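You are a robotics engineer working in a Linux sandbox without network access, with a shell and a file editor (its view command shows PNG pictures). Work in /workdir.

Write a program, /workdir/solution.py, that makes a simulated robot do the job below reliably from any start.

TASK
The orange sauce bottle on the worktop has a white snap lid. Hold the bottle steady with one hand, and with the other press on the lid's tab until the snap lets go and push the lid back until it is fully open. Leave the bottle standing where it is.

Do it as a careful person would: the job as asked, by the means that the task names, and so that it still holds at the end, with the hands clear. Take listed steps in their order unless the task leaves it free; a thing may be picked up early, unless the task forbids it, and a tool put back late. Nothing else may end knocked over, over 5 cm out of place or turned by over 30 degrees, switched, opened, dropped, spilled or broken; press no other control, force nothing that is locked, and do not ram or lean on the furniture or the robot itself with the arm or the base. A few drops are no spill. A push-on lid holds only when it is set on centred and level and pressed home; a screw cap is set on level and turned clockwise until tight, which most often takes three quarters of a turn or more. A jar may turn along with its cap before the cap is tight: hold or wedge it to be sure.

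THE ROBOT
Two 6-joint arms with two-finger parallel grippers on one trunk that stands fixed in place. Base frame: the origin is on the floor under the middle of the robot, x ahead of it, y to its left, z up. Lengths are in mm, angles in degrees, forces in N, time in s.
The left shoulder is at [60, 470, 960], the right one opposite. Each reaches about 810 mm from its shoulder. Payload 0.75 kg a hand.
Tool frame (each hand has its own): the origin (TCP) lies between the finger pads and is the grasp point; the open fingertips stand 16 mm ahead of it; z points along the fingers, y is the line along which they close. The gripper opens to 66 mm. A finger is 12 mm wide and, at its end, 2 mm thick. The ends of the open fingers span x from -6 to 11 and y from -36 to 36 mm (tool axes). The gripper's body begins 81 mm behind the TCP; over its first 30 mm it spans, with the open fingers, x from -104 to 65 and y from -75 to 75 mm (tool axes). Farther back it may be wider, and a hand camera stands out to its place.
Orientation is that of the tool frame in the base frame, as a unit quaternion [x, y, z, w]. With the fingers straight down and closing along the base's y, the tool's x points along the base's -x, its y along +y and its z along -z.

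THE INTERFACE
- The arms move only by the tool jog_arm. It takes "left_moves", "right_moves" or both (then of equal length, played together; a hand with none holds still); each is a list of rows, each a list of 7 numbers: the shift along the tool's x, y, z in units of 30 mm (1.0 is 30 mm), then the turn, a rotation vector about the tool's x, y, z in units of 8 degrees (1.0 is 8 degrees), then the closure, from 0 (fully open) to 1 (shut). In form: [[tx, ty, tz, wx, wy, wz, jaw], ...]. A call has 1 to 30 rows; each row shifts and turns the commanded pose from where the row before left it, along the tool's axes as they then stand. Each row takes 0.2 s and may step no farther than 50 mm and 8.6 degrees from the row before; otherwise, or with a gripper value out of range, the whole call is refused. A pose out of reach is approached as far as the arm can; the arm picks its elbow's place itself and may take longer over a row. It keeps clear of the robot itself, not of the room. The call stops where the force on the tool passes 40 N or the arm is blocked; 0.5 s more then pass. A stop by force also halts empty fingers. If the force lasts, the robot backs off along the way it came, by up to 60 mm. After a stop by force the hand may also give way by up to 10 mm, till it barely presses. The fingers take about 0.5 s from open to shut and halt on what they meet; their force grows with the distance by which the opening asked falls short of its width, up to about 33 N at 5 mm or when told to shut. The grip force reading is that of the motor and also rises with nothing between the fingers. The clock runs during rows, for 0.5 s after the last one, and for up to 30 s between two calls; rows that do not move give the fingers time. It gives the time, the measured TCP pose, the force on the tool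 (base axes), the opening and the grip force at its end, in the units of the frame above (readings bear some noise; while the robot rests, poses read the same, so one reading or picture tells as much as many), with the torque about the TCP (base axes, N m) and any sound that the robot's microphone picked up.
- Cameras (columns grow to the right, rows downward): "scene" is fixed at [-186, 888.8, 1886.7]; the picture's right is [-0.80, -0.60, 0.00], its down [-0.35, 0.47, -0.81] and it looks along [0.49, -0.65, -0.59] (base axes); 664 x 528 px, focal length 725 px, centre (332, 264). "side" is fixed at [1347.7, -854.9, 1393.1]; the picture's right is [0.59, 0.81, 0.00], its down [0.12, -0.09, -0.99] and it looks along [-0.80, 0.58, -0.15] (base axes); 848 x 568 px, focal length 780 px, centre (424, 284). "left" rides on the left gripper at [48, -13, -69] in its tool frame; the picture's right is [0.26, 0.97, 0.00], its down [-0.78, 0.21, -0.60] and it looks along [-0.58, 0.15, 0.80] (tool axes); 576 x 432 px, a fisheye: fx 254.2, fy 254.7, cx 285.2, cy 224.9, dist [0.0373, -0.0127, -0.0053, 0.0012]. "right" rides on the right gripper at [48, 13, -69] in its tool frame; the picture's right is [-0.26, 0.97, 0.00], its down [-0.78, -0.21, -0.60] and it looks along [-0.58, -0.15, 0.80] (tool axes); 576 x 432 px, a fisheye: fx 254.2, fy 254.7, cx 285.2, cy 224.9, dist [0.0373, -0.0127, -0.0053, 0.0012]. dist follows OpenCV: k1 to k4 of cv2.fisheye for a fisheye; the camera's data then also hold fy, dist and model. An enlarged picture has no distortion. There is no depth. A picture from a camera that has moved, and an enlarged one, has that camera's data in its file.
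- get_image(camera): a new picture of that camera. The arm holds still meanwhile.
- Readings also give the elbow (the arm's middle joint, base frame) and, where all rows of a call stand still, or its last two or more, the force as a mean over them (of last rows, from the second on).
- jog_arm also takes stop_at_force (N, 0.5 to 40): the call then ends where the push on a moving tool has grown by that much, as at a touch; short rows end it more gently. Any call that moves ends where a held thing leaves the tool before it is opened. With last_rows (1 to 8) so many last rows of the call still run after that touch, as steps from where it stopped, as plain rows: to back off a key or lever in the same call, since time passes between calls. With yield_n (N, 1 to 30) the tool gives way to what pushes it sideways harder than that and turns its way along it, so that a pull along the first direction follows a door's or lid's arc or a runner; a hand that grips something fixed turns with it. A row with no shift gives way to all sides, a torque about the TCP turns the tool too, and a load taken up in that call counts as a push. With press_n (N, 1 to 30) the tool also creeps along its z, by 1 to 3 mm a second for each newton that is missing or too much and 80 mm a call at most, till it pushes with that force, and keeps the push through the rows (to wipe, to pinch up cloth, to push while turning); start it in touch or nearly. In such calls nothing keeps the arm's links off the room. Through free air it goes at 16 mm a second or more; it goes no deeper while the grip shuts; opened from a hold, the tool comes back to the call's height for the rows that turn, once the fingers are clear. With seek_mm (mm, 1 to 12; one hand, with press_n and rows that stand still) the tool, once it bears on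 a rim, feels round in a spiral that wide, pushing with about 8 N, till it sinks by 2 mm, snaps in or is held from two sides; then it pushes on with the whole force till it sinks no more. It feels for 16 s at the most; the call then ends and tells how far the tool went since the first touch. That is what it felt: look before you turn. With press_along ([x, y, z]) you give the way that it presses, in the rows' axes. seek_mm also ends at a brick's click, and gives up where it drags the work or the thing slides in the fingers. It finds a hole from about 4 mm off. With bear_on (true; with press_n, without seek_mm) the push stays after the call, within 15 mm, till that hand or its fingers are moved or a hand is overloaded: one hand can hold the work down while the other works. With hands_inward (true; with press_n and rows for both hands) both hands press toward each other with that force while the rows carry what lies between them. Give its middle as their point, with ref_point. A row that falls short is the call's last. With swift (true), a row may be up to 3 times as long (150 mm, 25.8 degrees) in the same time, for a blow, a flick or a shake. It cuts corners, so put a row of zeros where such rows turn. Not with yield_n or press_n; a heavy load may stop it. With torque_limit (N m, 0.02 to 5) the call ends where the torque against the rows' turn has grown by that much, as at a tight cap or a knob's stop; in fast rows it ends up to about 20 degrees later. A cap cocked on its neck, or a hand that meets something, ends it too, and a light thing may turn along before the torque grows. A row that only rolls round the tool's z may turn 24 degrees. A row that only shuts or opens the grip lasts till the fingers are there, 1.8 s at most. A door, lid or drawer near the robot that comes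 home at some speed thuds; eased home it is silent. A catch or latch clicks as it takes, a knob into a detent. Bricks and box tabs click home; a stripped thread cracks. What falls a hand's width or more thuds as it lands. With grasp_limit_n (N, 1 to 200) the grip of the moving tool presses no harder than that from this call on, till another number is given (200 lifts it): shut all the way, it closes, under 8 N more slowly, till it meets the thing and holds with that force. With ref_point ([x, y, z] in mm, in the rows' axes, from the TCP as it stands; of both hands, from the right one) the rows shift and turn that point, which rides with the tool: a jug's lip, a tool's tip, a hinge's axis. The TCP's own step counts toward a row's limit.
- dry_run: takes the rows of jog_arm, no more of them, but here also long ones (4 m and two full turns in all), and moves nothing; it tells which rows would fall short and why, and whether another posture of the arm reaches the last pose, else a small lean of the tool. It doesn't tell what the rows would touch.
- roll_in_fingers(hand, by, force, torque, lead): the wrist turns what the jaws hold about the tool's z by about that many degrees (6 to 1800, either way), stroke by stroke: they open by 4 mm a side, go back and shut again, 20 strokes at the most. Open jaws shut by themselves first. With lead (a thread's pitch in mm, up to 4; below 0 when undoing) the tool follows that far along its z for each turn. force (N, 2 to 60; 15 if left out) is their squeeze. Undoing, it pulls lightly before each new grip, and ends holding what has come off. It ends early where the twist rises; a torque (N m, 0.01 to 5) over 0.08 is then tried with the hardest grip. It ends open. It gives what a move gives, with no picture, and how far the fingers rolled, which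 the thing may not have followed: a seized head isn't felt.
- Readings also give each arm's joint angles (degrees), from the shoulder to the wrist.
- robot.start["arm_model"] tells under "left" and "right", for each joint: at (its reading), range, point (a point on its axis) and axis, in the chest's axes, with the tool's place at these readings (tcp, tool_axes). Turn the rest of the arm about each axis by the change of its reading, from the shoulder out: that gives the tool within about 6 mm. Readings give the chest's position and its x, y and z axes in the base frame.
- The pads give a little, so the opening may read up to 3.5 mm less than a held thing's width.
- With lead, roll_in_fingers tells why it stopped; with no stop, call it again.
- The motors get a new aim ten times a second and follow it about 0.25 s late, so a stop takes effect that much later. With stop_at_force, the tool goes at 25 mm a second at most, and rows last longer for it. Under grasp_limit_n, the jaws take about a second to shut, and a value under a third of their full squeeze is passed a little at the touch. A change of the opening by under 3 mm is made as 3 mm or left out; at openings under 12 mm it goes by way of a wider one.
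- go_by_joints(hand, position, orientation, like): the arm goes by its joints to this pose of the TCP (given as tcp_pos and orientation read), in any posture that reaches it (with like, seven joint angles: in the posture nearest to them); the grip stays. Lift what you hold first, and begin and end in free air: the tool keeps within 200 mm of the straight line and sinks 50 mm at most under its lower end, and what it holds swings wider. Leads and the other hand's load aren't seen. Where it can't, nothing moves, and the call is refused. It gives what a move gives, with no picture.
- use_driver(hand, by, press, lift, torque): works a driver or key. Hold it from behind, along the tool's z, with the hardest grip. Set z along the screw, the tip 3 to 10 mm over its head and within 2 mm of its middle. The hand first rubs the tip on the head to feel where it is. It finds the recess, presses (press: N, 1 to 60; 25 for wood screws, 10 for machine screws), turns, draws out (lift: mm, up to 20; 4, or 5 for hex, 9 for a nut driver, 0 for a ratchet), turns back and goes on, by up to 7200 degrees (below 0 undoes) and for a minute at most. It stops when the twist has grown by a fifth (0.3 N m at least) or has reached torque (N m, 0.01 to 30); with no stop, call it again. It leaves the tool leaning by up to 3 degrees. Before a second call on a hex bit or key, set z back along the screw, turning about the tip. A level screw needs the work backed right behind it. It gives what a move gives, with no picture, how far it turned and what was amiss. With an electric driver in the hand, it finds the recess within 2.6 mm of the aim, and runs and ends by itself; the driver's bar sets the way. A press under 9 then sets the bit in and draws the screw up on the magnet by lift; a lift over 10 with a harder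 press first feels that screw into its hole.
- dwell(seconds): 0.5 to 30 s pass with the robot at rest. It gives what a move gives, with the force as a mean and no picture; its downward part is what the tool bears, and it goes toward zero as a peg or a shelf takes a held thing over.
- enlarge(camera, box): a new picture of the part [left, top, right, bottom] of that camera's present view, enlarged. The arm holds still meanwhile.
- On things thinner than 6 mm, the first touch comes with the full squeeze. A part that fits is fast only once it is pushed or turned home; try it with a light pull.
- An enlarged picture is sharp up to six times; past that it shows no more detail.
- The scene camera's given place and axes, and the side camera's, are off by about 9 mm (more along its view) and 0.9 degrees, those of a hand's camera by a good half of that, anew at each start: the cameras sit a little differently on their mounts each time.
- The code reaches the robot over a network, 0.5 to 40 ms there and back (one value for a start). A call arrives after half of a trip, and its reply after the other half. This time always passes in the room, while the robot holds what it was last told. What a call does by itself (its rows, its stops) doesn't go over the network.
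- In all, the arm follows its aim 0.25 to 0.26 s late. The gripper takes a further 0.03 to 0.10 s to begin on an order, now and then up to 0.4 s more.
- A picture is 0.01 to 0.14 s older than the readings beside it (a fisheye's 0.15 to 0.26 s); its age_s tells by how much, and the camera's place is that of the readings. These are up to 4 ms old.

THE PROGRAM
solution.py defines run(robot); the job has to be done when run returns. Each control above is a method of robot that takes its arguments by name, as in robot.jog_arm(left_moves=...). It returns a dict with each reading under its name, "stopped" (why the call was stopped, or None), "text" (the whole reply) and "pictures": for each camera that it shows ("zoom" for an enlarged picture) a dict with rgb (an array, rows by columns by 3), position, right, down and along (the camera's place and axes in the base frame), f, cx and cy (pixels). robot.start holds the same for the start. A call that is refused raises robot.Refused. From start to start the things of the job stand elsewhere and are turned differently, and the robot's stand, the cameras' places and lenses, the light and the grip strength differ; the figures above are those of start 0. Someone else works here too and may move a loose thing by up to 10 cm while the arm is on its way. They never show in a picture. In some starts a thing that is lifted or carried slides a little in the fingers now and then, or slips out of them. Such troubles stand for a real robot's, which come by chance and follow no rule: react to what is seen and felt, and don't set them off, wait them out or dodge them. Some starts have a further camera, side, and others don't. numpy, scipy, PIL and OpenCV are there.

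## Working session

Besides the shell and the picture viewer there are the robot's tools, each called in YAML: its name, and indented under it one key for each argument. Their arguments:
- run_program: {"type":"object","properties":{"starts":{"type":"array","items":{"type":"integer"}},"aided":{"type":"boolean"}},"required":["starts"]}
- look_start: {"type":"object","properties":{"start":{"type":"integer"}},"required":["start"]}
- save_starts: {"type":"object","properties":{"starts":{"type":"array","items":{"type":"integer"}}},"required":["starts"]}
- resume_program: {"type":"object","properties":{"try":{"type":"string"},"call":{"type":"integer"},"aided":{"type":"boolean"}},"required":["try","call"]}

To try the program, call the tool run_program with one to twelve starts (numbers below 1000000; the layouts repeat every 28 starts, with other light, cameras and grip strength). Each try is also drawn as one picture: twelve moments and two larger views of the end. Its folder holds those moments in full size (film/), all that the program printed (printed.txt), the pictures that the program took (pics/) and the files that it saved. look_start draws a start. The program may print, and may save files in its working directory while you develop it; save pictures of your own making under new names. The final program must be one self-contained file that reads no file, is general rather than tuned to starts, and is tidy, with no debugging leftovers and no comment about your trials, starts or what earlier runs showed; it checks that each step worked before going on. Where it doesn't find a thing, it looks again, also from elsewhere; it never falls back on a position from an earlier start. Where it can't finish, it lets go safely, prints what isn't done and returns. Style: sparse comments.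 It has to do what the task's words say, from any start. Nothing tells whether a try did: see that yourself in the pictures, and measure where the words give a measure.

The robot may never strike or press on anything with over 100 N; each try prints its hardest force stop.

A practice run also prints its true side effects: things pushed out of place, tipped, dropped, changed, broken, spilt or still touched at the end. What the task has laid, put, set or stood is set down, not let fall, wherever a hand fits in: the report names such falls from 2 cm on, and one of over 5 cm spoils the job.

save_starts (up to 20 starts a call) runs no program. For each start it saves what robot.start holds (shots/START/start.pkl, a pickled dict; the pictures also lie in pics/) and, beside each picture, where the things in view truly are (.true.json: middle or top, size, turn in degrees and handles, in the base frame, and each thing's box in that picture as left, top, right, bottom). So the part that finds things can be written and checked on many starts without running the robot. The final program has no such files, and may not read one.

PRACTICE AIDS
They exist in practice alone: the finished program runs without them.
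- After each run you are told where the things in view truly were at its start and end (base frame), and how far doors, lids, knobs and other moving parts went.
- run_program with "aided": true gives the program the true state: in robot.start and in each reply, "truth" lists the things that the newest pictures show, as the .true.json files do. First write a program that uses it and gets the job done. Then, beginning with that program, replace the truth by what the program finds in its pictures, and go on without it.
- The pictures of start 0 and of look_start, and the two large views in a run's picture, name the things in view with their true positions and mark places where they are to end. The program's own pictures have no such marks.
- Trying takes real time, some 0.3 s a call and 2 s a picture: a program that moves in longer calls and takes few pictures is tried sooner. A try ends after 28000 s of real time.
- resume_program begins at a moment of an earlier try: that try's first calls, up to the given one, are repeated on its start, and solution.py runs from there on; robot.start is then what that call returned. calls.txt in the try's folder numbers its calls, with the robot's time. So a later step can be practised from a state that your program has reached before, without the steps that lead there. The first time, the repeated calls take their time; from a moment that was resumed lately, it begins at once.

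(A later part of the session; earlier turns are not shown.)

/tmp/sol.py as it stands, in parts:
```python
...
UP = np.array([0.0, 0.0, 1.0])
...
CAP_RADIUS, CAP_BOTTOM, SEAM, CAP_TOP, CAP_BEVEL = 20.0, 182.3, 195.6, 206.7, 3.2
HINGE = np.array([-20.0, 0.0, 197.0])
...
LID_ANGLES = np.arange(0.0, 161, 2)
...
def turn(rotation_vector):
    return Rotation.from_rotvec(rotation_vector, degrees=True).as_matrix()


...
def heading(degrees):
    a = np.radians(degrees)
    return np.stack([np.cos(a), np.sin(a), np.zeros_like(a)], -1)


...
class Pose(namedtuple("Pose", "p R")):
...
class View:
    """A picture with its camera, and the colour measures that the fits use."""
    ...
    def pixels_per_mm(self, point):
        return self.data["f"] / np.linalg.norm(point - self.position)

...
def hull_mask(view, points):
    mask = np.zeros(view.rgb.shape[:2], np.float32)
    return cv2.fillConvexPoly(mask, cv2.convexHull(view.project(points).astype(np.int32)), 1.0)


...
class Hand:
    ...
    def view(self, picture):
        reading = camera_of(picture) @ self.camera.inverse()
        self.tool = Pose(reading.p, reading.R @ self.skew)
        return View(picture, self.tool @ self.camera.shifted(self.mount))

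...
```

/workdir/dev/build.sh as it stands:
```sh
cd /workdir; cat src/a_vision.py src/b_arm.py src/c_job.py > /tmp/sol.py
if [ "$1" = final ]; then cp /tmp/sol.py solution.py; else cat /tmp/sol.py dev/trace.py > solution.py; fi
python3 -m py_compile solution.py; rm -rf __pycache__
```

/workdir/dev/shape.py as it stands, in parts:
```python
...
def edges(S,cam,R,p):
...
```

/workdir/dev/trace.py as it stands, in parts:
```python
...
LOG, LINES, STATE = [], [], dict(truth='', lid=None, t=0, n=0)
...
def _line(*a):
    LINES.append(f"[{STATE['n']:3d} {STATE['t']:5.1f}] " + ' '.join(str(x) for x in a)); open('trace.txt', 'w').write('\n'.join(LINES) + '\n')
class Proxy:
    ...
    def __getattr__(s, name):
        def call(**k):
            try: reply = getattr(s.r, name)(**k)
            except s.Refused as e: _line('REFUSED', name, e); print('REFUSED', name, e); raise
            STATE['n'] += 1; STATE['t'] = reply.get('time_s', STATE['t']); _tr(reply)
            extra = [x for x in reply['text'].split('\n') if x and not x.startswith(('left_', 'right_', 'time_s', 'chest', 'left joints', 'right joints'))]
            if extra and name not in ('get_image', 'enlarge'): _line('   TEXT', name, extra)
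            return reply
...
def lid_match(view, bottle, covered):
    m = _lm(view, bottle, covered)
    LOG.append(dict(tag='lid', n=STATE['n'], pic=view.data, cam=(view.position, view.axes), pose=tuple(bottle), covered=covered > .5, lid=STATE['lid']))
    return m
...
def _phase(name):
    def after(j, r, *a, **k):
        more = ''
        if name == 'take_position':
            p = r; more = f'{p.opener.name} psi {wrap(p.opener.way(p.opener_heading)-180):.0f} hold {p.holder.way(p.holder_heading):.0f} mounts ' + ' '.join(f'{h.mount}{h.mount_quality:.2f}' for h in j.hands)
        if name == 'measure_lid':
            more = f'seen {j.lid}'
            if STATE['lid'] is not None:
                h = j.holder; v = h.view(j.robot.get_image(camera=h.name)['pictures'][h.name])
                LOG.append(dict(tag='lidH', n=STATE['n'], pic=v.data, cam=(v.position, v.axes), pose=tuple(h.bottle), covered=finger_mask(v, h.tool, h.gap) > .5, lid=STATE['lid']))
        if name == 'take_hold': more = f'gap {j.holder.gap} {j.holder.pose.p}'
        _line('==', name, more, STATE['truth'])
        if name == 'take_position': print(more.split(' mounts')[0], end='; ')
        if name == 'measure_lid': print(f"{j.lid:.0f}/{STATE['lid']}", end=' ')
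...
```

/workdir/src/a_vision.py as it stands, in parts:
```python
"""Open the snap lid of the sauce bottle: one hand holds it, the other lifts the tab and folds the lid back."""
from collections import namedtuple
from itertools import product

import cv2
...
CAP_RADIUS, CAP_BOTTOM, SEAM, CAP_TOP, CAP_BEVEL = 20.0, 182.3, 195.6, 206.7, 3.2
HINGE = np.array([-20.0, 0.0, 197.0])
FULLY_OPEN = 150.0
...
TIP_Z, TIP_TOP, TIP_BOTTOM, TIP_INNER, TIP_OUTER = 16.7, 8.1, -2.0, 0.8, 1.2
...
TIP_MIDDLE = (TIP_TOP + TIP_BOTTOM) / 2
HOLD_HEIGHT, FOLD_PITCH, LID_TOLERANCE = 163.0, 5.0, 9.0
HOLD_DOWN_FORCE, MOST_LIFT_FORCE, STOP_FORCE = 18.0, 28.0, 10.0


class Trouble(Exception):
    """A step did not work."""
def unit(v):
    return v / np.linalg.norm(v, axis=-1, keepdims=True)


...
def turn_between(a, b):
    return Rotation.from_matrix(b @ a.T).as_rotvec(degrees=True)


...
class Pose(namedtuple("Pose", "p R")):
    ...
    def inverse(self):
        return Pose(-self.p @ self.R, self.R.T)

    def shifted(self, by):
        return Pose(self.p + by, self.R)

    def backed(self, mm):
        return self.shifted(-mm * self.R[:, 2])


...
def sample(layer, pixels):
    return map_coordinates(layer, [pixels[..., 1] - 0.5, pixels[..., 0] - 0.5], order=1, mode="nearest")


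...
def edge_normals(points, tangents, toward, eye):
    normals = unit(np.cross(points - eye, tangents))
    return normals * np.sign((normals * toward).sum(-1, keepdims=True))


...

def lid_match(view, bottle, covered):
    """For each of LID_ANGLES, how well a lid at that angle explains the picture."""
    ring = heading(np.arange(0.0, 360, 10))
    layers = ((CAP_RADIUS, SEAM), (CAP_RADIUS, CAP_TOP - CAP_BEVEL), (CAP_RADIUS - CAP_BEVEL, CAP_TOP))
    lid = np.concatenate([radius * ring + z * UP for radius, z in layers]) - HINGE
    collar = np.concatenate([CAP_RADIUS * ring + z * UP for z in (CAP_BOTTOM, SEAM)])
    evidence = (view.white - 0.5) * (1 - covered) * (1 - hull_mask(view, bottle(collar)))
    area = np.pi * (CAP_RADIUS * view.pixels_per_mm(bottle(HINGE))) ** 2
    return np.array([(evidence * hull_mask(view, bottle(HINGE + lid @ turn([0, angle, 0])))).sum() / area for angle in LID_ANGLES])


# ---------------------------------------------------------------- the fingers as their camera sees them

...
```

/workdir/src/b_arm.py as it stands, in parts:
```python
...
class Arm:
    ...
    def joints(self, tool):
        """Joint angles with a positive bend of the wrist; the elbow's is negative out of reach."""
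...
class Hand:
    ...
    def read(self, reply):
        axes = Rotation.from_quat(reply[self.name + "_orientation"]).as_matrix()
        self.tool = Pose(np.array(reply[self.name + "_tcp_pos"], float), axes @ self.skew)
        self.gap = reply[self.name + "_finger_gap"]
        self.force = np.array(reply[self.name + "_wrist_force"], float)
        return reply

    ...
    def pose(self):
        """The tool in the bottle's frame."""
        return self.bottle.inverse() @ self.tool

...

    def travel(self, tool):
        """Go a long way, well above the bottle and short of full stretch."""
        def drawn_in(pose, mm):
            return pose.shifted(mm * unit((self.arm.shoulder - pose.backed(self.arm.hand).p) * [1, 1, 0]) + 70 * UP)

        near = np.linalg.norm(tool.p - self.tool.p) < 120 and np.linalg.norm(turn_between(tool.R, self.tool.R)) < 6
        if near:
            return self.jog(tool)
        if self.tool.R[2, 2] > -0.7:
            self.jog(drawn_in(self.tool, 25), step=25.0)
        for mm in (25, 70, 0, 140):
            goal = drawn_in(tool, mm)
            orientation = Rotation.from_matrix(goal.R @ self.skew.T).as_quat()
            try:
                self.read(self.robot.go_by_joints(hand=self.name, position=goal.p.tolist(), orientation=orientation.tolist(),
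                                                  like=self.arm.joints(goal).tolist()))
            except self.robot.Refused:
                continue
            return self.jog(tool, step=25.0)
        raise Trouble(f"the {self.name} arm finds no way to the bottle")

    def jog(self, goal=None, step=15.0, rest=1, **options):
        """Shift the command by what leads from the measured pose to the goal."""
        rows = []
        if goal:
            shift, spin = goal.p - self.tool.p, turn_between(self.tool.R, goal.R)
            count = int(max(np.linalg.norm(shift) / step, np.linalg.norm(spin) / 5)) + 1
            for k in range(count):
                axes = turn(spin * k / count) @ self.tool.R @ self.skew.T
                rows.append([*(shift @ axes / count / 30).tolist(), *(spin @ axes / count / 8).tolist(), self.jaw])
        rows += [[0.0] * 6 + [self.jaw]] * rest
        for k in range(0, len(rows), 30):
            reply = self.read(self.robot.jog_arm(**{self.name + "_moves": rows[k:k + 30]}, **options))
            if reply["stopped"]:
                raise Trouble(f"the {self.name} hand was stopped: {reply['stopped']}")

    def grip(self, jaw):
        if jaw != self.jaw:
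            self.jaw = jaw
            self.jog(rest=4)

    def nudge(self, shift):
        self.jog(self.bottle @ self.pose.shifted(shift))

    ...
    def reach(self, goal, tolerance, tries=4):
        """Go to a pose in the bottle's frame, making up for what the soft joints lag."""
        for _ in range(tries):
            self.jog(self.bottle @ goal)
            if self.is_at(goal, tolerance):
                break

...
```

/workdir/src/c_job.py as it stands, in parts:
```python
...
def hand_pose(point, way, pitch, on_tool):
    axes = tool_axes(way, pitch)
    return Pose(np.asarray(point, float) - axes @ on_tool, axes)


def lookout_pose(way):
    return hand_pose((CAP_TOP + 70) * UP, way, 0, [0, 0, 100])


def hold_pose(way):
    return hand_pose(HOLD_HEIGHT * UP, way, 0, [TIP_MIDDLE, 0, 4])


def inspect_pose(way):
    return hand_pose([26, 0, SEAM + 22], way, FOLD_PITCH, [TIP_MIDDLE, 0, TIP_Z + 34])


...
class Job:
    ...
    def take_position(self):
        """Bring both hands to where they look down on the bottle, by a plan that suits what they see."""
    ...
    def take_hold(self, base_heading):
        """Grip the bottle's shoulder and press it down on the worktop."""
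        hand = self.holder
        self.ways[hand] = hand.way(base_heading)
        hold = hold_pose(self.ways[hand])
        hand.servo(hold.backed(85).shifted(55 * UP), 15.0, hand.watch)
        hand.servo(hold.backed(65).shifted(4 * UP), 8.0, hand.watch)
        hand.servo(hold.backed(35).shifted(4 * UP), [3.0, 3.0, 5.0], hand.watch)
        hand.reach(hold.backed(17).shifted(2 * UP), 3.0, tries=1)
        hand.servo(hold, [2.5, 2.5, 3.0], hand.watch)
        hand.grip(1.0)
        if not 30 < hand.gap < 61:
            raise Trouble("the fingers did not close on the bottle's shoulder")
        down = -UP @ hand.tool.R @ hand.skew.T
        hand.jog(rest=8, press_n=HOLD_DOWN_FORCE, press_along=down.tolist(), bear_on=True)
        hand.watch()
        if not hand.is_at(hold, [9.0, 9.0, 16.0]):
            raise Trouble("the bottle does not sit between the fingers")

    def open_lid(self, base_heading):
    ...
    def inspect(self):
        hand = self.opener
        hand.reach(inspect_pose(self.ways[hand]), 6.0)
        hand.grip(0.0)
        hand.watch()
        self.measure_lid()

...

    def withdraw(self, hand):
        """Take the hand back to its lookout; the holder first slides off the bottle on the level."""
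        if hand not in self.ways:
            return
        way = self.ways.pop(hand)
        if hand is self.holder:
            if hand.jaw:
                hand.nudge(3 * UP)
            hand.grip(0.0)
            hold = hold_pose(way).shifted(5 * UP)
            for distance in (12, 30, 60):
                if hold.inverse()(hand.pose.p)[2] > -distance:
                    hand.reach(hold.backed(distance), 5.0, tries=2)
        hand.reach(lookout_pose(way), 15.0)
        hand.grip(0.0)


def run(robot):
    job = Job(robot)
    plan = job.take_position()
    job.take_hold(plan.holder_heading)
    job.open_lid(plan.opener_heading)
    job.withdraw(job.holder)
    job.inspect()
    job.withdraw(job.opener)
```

View /tmp/m.png

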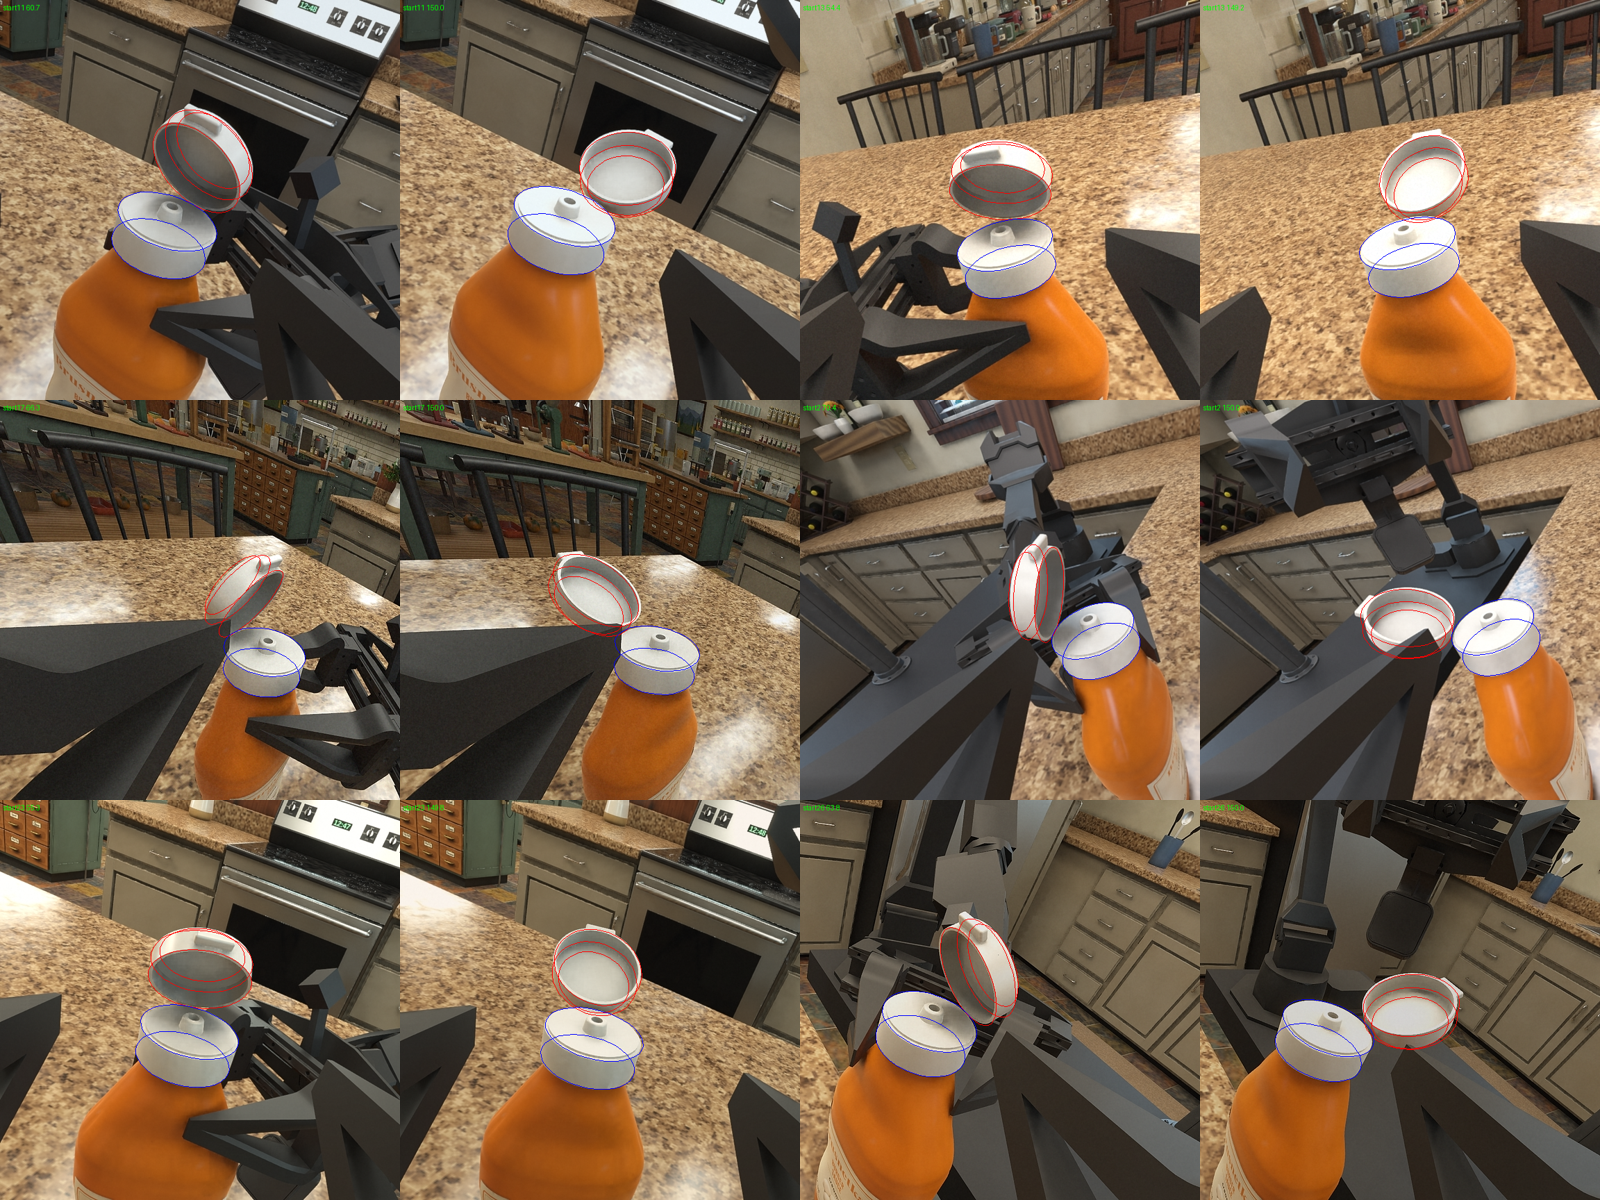

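```bash
cd /workdir && cat > dev/t6.py <<'EOF'
import sys, glob, pickle
sys.path.insert(0,'/tmp')
from sol import *
import sol
np.set_printoptions(precision=2, suppress=True, linewidth=220)
data=[]
for f in sorted(glob.glob('runs/01[4-9]_*/log.pkl')+glob.glob('runs/0[2-9]*/log.pkl')):
    for e in pickle.load(open(f,'rb')):
        if e['tag']=='lid' and e['lid'] is not None:
            data.append((f[5:-8],View(e['pic'],Pose(*e['cam'])),Pose(*e['pose']),e['covered'].astype(np.float32),e['lid']))
ring=heading(np.arange(0.0,360,10))
def match(view,bottle,covered,hinge,tabx=24.5,layer='white'):
    layers = ((CAP_RADIUS, SEAM), (CAP_RADIUS, CAP_TOP - CAP_BEVEL), (CAP_RADIUS - CAP_BEVEL, CAP_TOP))
    lid = np.concatenate([radius * ring + z * UP for radius, z in layers]) - hinge
    tab = np.array(list(product((18,tabx),(-8,8),(SEAM,SEAM+3.5))))-hinge
    collar = np.concatenate([CAP_RADIUS * ring + z * UP for z in (CAP_BOTTOM, SEAM)])
    evidence = (view.white - 0.5) * (1 - covered) * (1 - hull_mask(view, bottle(collar)))
    area = np.pi * (CAP_RADIUS * view.pixels_per_mm(bottle(HINGE))) ** 2
    out=[]
    for a in LID_ANGLES:
        m=np.maximum(*(hull_mask(view,bottle(hinge+part@turn([0,a,0]))) for part in (lid,tab)))
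        out.append((evidence*m).sum()/area)
    return np.array(out)
if __name__=='__main__':
    print('true', np.array([round(d[4]) for d in data]))
    for hinge in ([-20,0,197],[-20.5,0,197],[-20,0,197.7],[-20.5,0,197.7],[-21,0,198]):
        ms=[match(v,b,c,np.array(hinge,float)) for _,v,b,c,t in data]
        print(hinge, np.array([int(LID_ANGLES[m.argmax()]-round(d[4])) for m,d in zip(ms,data)]))
    print(np.array([m.max() for m in ms]))
    tiles=[cv2.resize((255*d[1].white).astype(np.uint8),(260,260)) for d in data[:24]]
    cv2.imwrite('/tmp/m.png',np.vstack([np.hstack([tiles[4*j+i] for j in range(6)]) for i in range(4)]))
EOF
python3 dev/t6.py
```

```text
true [  0  61 150 150   0  54 149 149   0  66 150 150   0  70 150 150   0  55 150 150   0  64 150 150]
[-20, 0, 197] [  2   1  -2  -2   4   2  -3  -3   0   0  -4  -2   0   0  -6 -18   8   1  -2   0   0   0  -2  -2]
[-20.5, 0, 197] [  2  -1   0  -2   4   2  -1  -1   0   0  -2   0   0   0  -6 -20  10   1   0   0   0  -2   0   0]
[-20, 0, 197.7] [  2   1   2   0   4   2   1   1   0   2   0   0   0   0  -2 -16   6   1   2   2   0   0   0   2]
[-20.5, 0, 197.7] [  2  -1   2   2   4   2   1   1   0   2   0   0   0   0  -2 -16   8  -1   2   4   0  -2   2   2]
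[-21, 0, 198] [  2  -1   6   6   4   0   5   5   0   0   2   2   0  -2   0 -16  10  -1   6   6   0  -2   4   4]
[ 0.17 -0.03  0.39  0.4   0.18  0.13  0.46  0.46  0.15  0.26  0.44  0.4   0.15  0.24  0.37  0.34  0.19  0.08  0.42  0.41  0.15  0.15  0.36  0.36]
```

View /tmp/m.png

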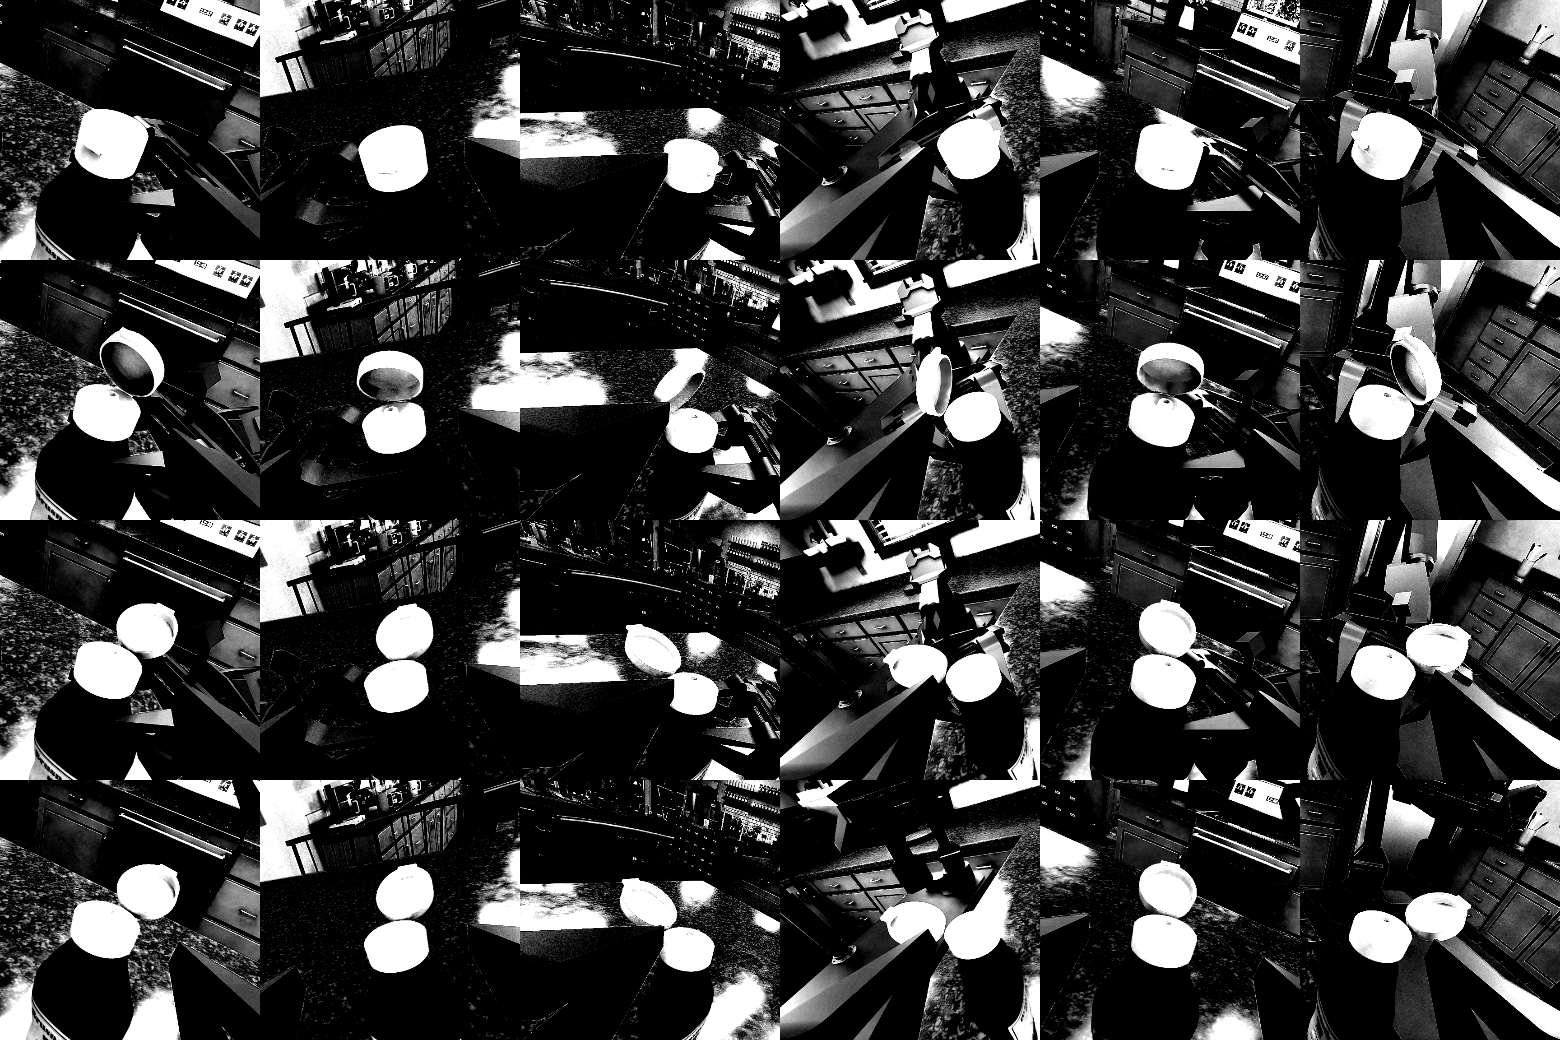

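```bash
cd /workdir && cat > dev/t7.py <<'EOF'
import sys
sys.path.insert(0,'dev')
from t6 import *
def lid_edges(eye):
    radial = heading(np.arange(0.0, 360, 5))
    tangent = np.cross(UP, radial)
    near = radial @ eye > CAP_RADIUS
    rim = near | (eye[2] < SEAM)
    top = ~near if eye[2] > CAP_TOP else near
    core = (CAP_RADIUS - CAP_BEVEL) * radial[top] + (CAP_TOP - CAP_BEVEL) * UP
    outward = edge_normals(core + CAP_BEVEL * UP, tangent[top], UP, eye)
    return np.concatenate([CAP_RADIUS * radial[rim] + SEAM * UP, core + CAP_BEVEL * outward]), np.concatenate([tangent[rim], tangent[top]])
def edge_match(view,bottle,covered,hinge,blur=0.4,cap=0.06,tol=0.6):
    scale=view.pixels_per_mm(bottle(HINGE))
    image=cv2.GaussianBlur(np.log(view.rgb[...,2]+10),(0,0),blur*scale)
    gy,gx=np.gradient(image); gx,gy=gx*scale,gy*scale
    out=[]
    for a in LID_ANGLES:
        R=turn([0,-a,0]); lid=bottle@Pose(hinge-R@hinge,R)
        p,t=lid_edges(lid.inverse()(view.position))
        px,along=view.outward(lid(p),t@lid.R.T)
        across=along[:,::-1]*[1,-1]
        best=0
        for o in (-tol,0,tol):
            q=px+o*scale*across
            g=np.stack([sample(gx,q),sample(gy,q)],-1)
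            n=np.abs((g*across).sum(1)); tt=np.abs((g*along).sum(1))
            best=best+(n**2-4*tt**2)/(n**2+4*tt**2+cap**2)*(1 if o==0 else .5)/2
        w=1-sample(covered,px)
        out.append((best*w).sum()/max(w.sum(),40))
    return np.array(out)
if __name__=='__main__':
    print('true', np.array([round(d[4]) for d in data]))
    for hinge in ([-20,0,197],[-20,0,197.5],[-20.5,0,197.5]):
      rs=[match(v,b,c,np.array(hinge,float)) for _,v,b,c,t in data]
      for blur,cap in ((.4,.06),(.6,.05)):
        ms=[edge_match(v,b,c,np.array(hinge,float),blur,cap) for _,v,b,c,t in data]
        print(hinge, blur,cap)
        for k in (0,1):
            cs=[m+k*r for m,r in zip(ms,rs)]
            print('   ',k,np.array([int(LID_ANGLES[m.argmax()]-round(d[4])) for m,d in zip(cs,data)]))
            print('   margin',np.array([m[abs(LID_ANGLES-d[4])<7].max()-m[abs(LID_ANGLES-d[4])>=12].max() for m,d in zip(cs,data)]))
        print('   peak  ',np.array([m.max() for m in ms]))
EOF
python3 dev/t7.py
```

```text
true [  0  61 150 150   0  54 149 149   0  66 150 150   0  70 150 150   0  55 150 150   0  64 150 150]
[-20, 0, 197] 0.4 0.06
    0 [  0  -1  -4  -4   0   0   1   1   0 -66  -4  -2   0   0  -6  -4   0  -1   0  -2   0  -2  -4  -2]
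   margin [ 0.39  0.26  0.19  0.18  0.47  0.23  0.27  0.27  0.19 -0.03  0.21  0.2   0.24  0.25  0.2   0.24  0.16  0.15  0.23  0.2   0.26  0.19  0.09  0.29]
    1 [ 0 -1 -4 -4  0  0  1  1  0 -2 -4 -2  0  0 -6 -4  0 -1  0 -2  0 -2 -4 -2]
   margin [0.42 0.37 0.25 0.24 0.5  0.43 0.33 0.35 0.24 0.28 0.28 0.27 0.27 0.54 0.24 0.24 0.16 0.24 0.36 0.33 0.32 0.42 0.13 0.35]
   peak   [0.49 0.57 0.55 0.52 0.55 0.4  0.47 0.47 0.08 0.26 0.29 0.26 0.38 0.47 0.47 0.44 0.26 0.37 0.5  0.43 0.31 0.46 0.36 0.45]
[-20, 0, 197] 0.6 0.05
    0 [ 0 -1 -4 -4  2  0 -5 -5  0 -2 -4 -4  0  0 -4 -4  0 -1  0 -2  0 -2 -4 -2]
   margin [0.38 0.23 0.19 0.15 0.42 0.29 0.26 0.27 0.19 0.07 0.27 0.2  0.27 0.29 0.27 0.28 0.16 0.15 0.24 0.23 0.26 0.28 0.14 0.31]
    1 [ 0 -1 -4 -4  2  0 -5 -5  0 -2 -4 -4  0  0 -4 -4  0 -1  0 -2  0 -2 -4 -2]
   margin [0.41 0.35 0.25 0.21 0.46 0.44 0.32 0.32 0.25 0.38 0.33 0.25 0.29 0.53 0.29 0.28 0.15 0.24 0.3  0.31 0.32 0.51 0.17 0.37]
   peak   [0.5  0.57 0.62 0.55 0.52 0.42 0.54 0.53 0.1  0.33 0.37 0.31 0.42 0.46 0.53 0.51 0.25 0.4  0.53 0.5  0.36 0.53 0.46 0.55]
[-20, 0, 197.5] 0.4 0.06
    0 [  0  -1  -2  -2   0   0   3   1   0 -66  -2   0   0   0  -2  -2   0  -1   2   2   0  -2  -2   0]
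   margin [ 0.39  0.27  0.31  0.32  0.47  0.21  0.35  0.34  0.21 -0.07  0.28  0.27  0.25  0.33  0.23  0.31  0.16  0.14  0.29  0.25  0.26  0.16  0.2   0.29]
    1 [ 0 -1 -2 -2  0  0  3  1  0  0 -2  0  0  0 -2 -2  0 -1  2  2  0 -2 -2  0]
   margin [0.42 0.37 0.39 0.4  0.5  0.41 0.43 0.43 0.27 0.25 0.37 0.46 0.27 0.61 0.4  0.31 0.15 0.25 0.42 0.38 0.32 0.39 0.25 0.46]
   peak   [0.49 0.59 0.67 0.62 0.55 0.38 0.55 0.54 0.08 0.26 0.36 0.33 0.38 0.55 0.5  0.46 0.26 0.37 0.57 0.52 0.31 0.44 0.42 0.43]
[-20, 0, 197.5] 0.6 0.05
    0 [  0  -1  -2  -2   2   0  -1  -3   0 -66  -2   0   0   0  -2  -2   0  -1  -2   0   0  -2  -2   0]
   margin [ 0.38  0.23  0.31  0.29  0.43  0.27  0.36  0.36  0.2  -0.02  0.34  0.34  0.26  0.39  0.31  0.31  0.16  0.13  0.32  0.25  0.26  0.26  0.22  0.44]
    1 [ 0 -1 -2 -2  2  0 -1 -1  0  0 -2  0  0  0 -2 -2  0 -1 -2  2  0 -2 -2  0]
   margin [0.41 0.33 0.38 0.37 0.46 0.38 0.45 0.44 0.25 0.3  0.42 0.43 0.28 0.63 0.4  0.31 0.16 0.24 0.39 0.39 0.32 0.5  0.27 0.52]
   peak   [0.5  0.58 0.71 0.64 0.52 0.4  0.6  0.6  0.1  0.27 0.43 0.33 0.42 0.55 0.54 0.5  0.25 0.4  0.61 0.55 0.36 0.52 0.48 0.54]
[-20.5, 0, 197.5] 0.4 0.06
    0 [  0  -1  -2   0   0   0   1   1   0 -66  -2   0   0  -2  -2   0   0  -1   2   4   0  -2   0   0]
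   margin [ 0.38  0.34  0.32  0.34  0.48  0.21  0.33  0.35  0.22 -0.06  0.22  0.18  0.26  0.28  0.1   0.22  0.17  0.18  0.26  0.23  0.28  0.24  0.19  0.16]
    1 [ 0 -1  0  0  0  0  1  1  0 -2 -2  0  0 -2 -2  0  0 -1  2  4  0 -2  0  0]
   margin [0.41 0.46 0.45 0.43 0.52 0.38 0.45 0.46 0.28 0.26 0.3  0.31 0.28 0.57 0.27 0.21 0.16 0.29 0.43 0.38 0.33 0.49 0.25 0.35]
   peak   [0.49 0.67 0.66 0.6  0.55 0.37 0.53 0.54 0.08 0.26 0.3  0.23 0.38 0.5  0.37 0.36 0.26 0.39 0.59 0.53 0.31 0.51 0.33 0.31]
[-20.5, 0, 197.5] 0.6 0.05
    0 [ 0 -1 -2 -2  0  0 -1 -1  0 -2  0  0  0 -2 -2  0  0 -1  0  4  0 -2  0  0]
   margin [0.37 0.3  0.32 0.33 0.43 0.26 0.39 0.43 0.21 0.03 0.28 0.28 0.28 0.35 0.15 0.23 0.16 0.16 0.28 0.23 0.27 0.29 0.18 0.26]
    1 [ 0 -1 -2 -2  2  0 -1 -1  0 -2  0  0  0 -2 -2  0  0 -1  0  4  0 -2  0  0]
   margin [0.4  0.42 0.46 0.42 0.47 0.39 0.48 0.52 0.26 0.35 0.35 0.36 0.3  0.62 0.23 0.22 0.15 0.27 0.44 0.38 0.32 0.54 0.23 0.35]
   peak   [0.5  0.67 0.71 0.64 0.52 0.4  0.59 0.64 0.1  0.3  0.37 0.32 0.42 0.52 0.38 0.38 0.25 0.44 0.62 0.57 0.36 0.55 0.37 0.36]
```

```bash
cd /workdir && python3 - <<'EOF'
p='src/a_vision.py'; s=open(p).read()
s=s.replace("HINGE = np.array([-20.0, 0.0, 197.0])","HINGE = np.array([-20.0, 0.0, 197.5])\nTAB_CORNERS = np.array(list(product((18.0, 24.5), (-8.0, 8.0), (SEAM, SEAM + 3.5))))")
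a=s.index("def lid_match"); b=s.index("# ---------------------------------------------------------------- the fingers as")
s=s[:a]+'''def lid_pose(bottle, angle):
    swing = turn([0, -angle, 0])
    return bottle @ Pose(HINGE - swing @ HINGE, swing)


def lid_edges(eye):
    """The lid's rim and the outline of its top as seen from eye (frame of the shut lid): points and tangents."""
    radial = heading(np.arange(0.0, 360, 5))
    tangent = np.cross(UP, radial)
    near = radial @ eye > CAP_RADIUS
    rim, top = near | (eye[2] < SEAM), ~near if eye[2] > CAP_TOP else near
    core = (CAP_RADIUS - CAP_BEVEL) * radial[top] + (CAP_TOP - CAP_BEVEL) * UP
    outline = core + CAP_BEVEL * edge_normals(core + CAP_BEVEL * UP, tangent[top], UP, eye)
    return np.concatenate([CAP_RADIUS * radial[rim] + SEAM * UP, outline]), np.concatenate([tangent[rim], tangent[top]])


def lid_match(view, bottle, covered):
    """For each of LID_ANGLES, how well a lid at that angle explains the picture's white area and edges."""
    ring = heading(np.arange(0.0, 360, 10))
    layers = ((CAP_RADIUS, SEAM), (CAP_RADIUS, CAP_TOP - CAP_BEVEL), (CAP_RADIUS - CAP_BEVEL, CAP_TOP))
    dome = np.concatenate([radius * ring + z * UP for radius, z in layers])
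    collar = np.concatenate([CAP_RADIUS * ring + z * UP for z in (CAP_BOTTOM, SEAM)])
    scale = view.pixels_per_mm(bottle(HINGE))
    whiteness = (view.white - 0.5) * (1 - covered) * (1 - hull_mask(view, bottle(collar))) / (np.pi * (CAP_RADIUS * scale) ** 2)
    slopes = np.gradient(cv2.GaussianBlur(np.log(view.rgb[..., 2] + 10), (0, 0), 0.6 * scale), 1 / scale)[::-1]

    def match(lid):
        points, tangents = lid_edges(lid.inverse()(view.position))
        pixels, along = view.outward(lid(points), tangents @ lid.R.T)
        across = along[:, ::-1] * [1, -1]
        slope = np.stack([sample(s, pixels + np.multiply.outer([-0.6, 0, 0.6], scale * across)) for s in slopes], -1)
        edge, clutter = (slope * across).sum(-1) ** 2, 4 * (slope * along).sum(-1) ** 2
        clean = np.array([0.25, 0.5, 0.25]) @ ((edge - clutter) / (edge + clutter + 0.05 ** 2))
        weight = 1 - sample(covered, pixels)
        inside = np.maximum(hull_mask(view, lid(dome)), hull_mask(view, lid(TAB_CORNERS)))
        return clean @ weight / max(weight.sum(), 40) + (whiteness * inside).sum()

    return np.array([match(lid_pose(bottle, angle)) for angle in LID_ANGLES])


'''+s[b:]
open(p,'w').write(s)

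p='src/b_arm.py'; s=open(p).read()
a=s.index("    def travel(self, tool):"); b=s.index("    def jog(self")
s=s[:a]+'''    def drawn_in(self, tool, mm):
        """The pose raised and brought nearer to the shoulder."""
        return tool.shifted(mm * unit((self.arm.shoulder - tool.backed(self.arm.hand).p) * [1, 1, 0]) + 70 * UP)

    def travel(self, tool):
        """Go a long way, well above the bottle and short of full stretch."""
        if np.linalg.norm(tool.p - self.tool.p) < 120 and np.linalg.norm(turn_between(tool.R, self.tool.R)) < 6:
            return self.jog(tool)
        if self.tool.R[2, 2] > -0.7:
            self.jog(self.drawn_in(self.tool, 25), step=25.0)
        for mm in (25, 70, 140, 200, 0):
            goal = self.drawn_in(tool, mm)
            orientation = Rotation.from_matrix(goal.R @ self.skew.T).as_quat()
            try:
                self.read(self.robot.go_by_joints(hand=self.name, position=goal.p.tolist(), orientation=orientation.tolist(),
                                                  like=self.arm.joints(goal).tolist()))
            except self.robot.Refused:
                continue
            return self.jog(tool, step=25.0)
        raise Trouble(f"the {self.name} arm finds no way to the bottle")

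'''+s[b:]
s=s.replace('''    def nudge(self, shift):''','''    def bear_down(self, force):
        down = -UP @ self.tool.R @ self.skew.T
        self.jog(rest=8, press_n=force, press_along=down.tolist(), bear_on=True)

    def ease_off(self):
        """Take the downward push out of the soft joints, so that the hand stays put when it opens."""
        for _ in range(8):
            self.nudge(np.clip(1.5 * self.force[2], 3, 25) * UP)
            if self.force[2] < 1.5:
                break

    def nudge(self, shift):''')
open(p,'w').write(s)

p='src/c_job.py'; s=open(p).read()
s=s.replace("return hand_pose([26, 0, SEAM + 22], way, FOLD_PITCH, [TIP_MIDDLE, 0, TIP_Z + 34])","return hand_pose((SEAM + 20) * UP, way, FOLD_PITCH, [TIP_MIDDLE, 0, TIP_Z + 62])")
s=s.replace('''        down = -UP @ hand.tool.R @ hand.skew.T
        hand.jog(rest=8, press_n=HOLD_DOWN_FORCE, press_along=down.tolist(), bear_on=True)
''','''        hand.bear_down(HOLD_DOWN_FORCE)
''')
a=s.index("    def withdraw(self, hand):")
s=s[:a]+'''    def withdraw(self, hand):
        """Take the hand back to its lookout; the holder first slides off the bottle on the level."""
        if hand not in self.ways:
            return
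        way = self.ways[hand]
        if hand is self.holder:
            if hand.jaw:
                hand.ease_off()
            hand.grip(0.0)
            hold = hold_pose(way).shifted(5 * UP)
            for distance in (12, 30, 60):
                if hold.inverse()(hand.pose.p)[2] > -distance:
                    hand.reach(hold.backed(distance), 5.0, tries=2)
        elif hand.jaw:
            hand.nudge([15, 0, 0])
            hand.reach(inspect_pose(way), 10.0, tries=2)
        hand.reach(lookout_pose(way), 15.0)
        hand.grip(0.0)
        del self.ways[hand]

    def attempt(self):
        plan = self.take_position()
        self.take_hold(plan.holder_heading)
        self.open_lid(plan.opener_heading)
        self.withdraw(self.holder)
        self.inspect()
        if self.lid <= FULLY_OPEN - LID_TOLERANCE:
            raise Trouble("the lid did not stay fully open")

    def clear_away(self):
        """Take both hands off the bottle, the opener first. True if they are clear."""
        for hand, _ in product((self.opener, self.holder), range(3)):
            with suppress(Trouble, self.robot.Refused):
                self.withdraw(hand)
        return not self.ways

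    def retire(self):
        for hand in filter(None, (self.opener, self.holder)):
            with suppress(Trouble, self.robot.Refused):
                hand.grip(0.0)
                if hand not in self.ways:
                    hand.jog(hand.drawn_in(hand.tool, 60), step=25.0)


def run(robot):
    job = Job(robot)
    done, clear = False, True
    for _ in range(ATTEMPTS):
        try:
            job.attempt()
            done = True
        except (Trouble, robot.Refused) as trouble:
            print(f"Attempt given up: {trouble}.")
        clear = job.clear_away()
        if done or not clear:
            break
    job.retire()
    if done:
        print(f"The bottle stands and its lid is fully open (seen at {job.lid:.0f} degrees).")
    else:
        print("NOT DONE: the lid is not confirmed to be fully open.")
    if not clear:
        print("NOT DONE: a hand could not be taken clear of the bottle.")
'''
open(p,'w').write(s)
p='src/a_vision.py'; s=open(p).read()
s=s.replace("from collections import namedtuple\n","from collections import namedtuple\nfrom contextlib import suppress\n")
s=s.replace("HOLD_DOWN_FORCE, MOST_LIFT_FORCE, STOP_FORCE = 18.0, 28.0, 10.0\n","HOLD_DOWN_FORCE, MOST_LIFT_FORCE, STOP_FORCE = 18.0, 28.0, 8.0\nATTEMPTS = 4\n")
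open(p,'w').write(s)
p='dev/trace.py'; s=open(p).read()
s=s.replace("_line('REFUSED', name, e); print('REFUSED', name, e); raise","_line('REFUSED', name, e); raise")
a=s.index("            if STATE['lid'] is not None:"); b=s.index("        if name == 'take_hold'")
s=s[:a]+s[b:]
s=s.replace("    LOG.append(dict(tag='lid',","    _line(' lid', LID_ANGLES[m.argmax()], f'peak {m.max():.2f} margin {m.max()-m[abs(LID_ANGLES-LID_ANGLES[m.argmax()])>=12].max():.2f}')\n    LOG.append(dict(tag='lid',")
open(p,'w').write(s)
EOF
sh dev/build.sh; cat > dev/t8.py <<'EOF'
import sys, time
sys.path.insert(0,'dev')
from t6 import *
t=time.time()
ms=[lid_match(v,b,c) for _,v,b,c,_ in data]
print((time.time()-t)/len(ms))
print(np.array([int(LID_ANGLES[m.argmax()]-round(d[4])) for m,d in zip(ms,data)]))
print(np.array([m.max() for m in ms]))
print('margin',np.array([m[abs(LID_ANGLES-d[4])<7].max()-m[abs(LID_ANGLES-d[4])>=12].max() for m,d in zip(ms,data)]))
EOF
python3 dev/t8.py
```

```text
0.1479089856147766
[ 0 -1 -2 -2  2  0 -1 -1  0  0 -2  0  0  0 -2 -2  0 -1 -2  2  0 -2 -2  0]
[0.67 0.54 1.1  1.04 0.7  0.5  1.06 1.05 0.25 0.5  0.91 0.77 0.57 0.8  0.95 0.86 0.43 0.46 1.01 0.95 0.5  0.65 0.85 0.91]
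margin [0.41 0.33 0.38 0.37 0.46 0.38 0.45 0.44 0.25 0.3  0.42 0.43 0.28 0.63 0.39 0.31 0.16 0.24 0.39 0.38 0.32 0.49 0.27 0.52]
```

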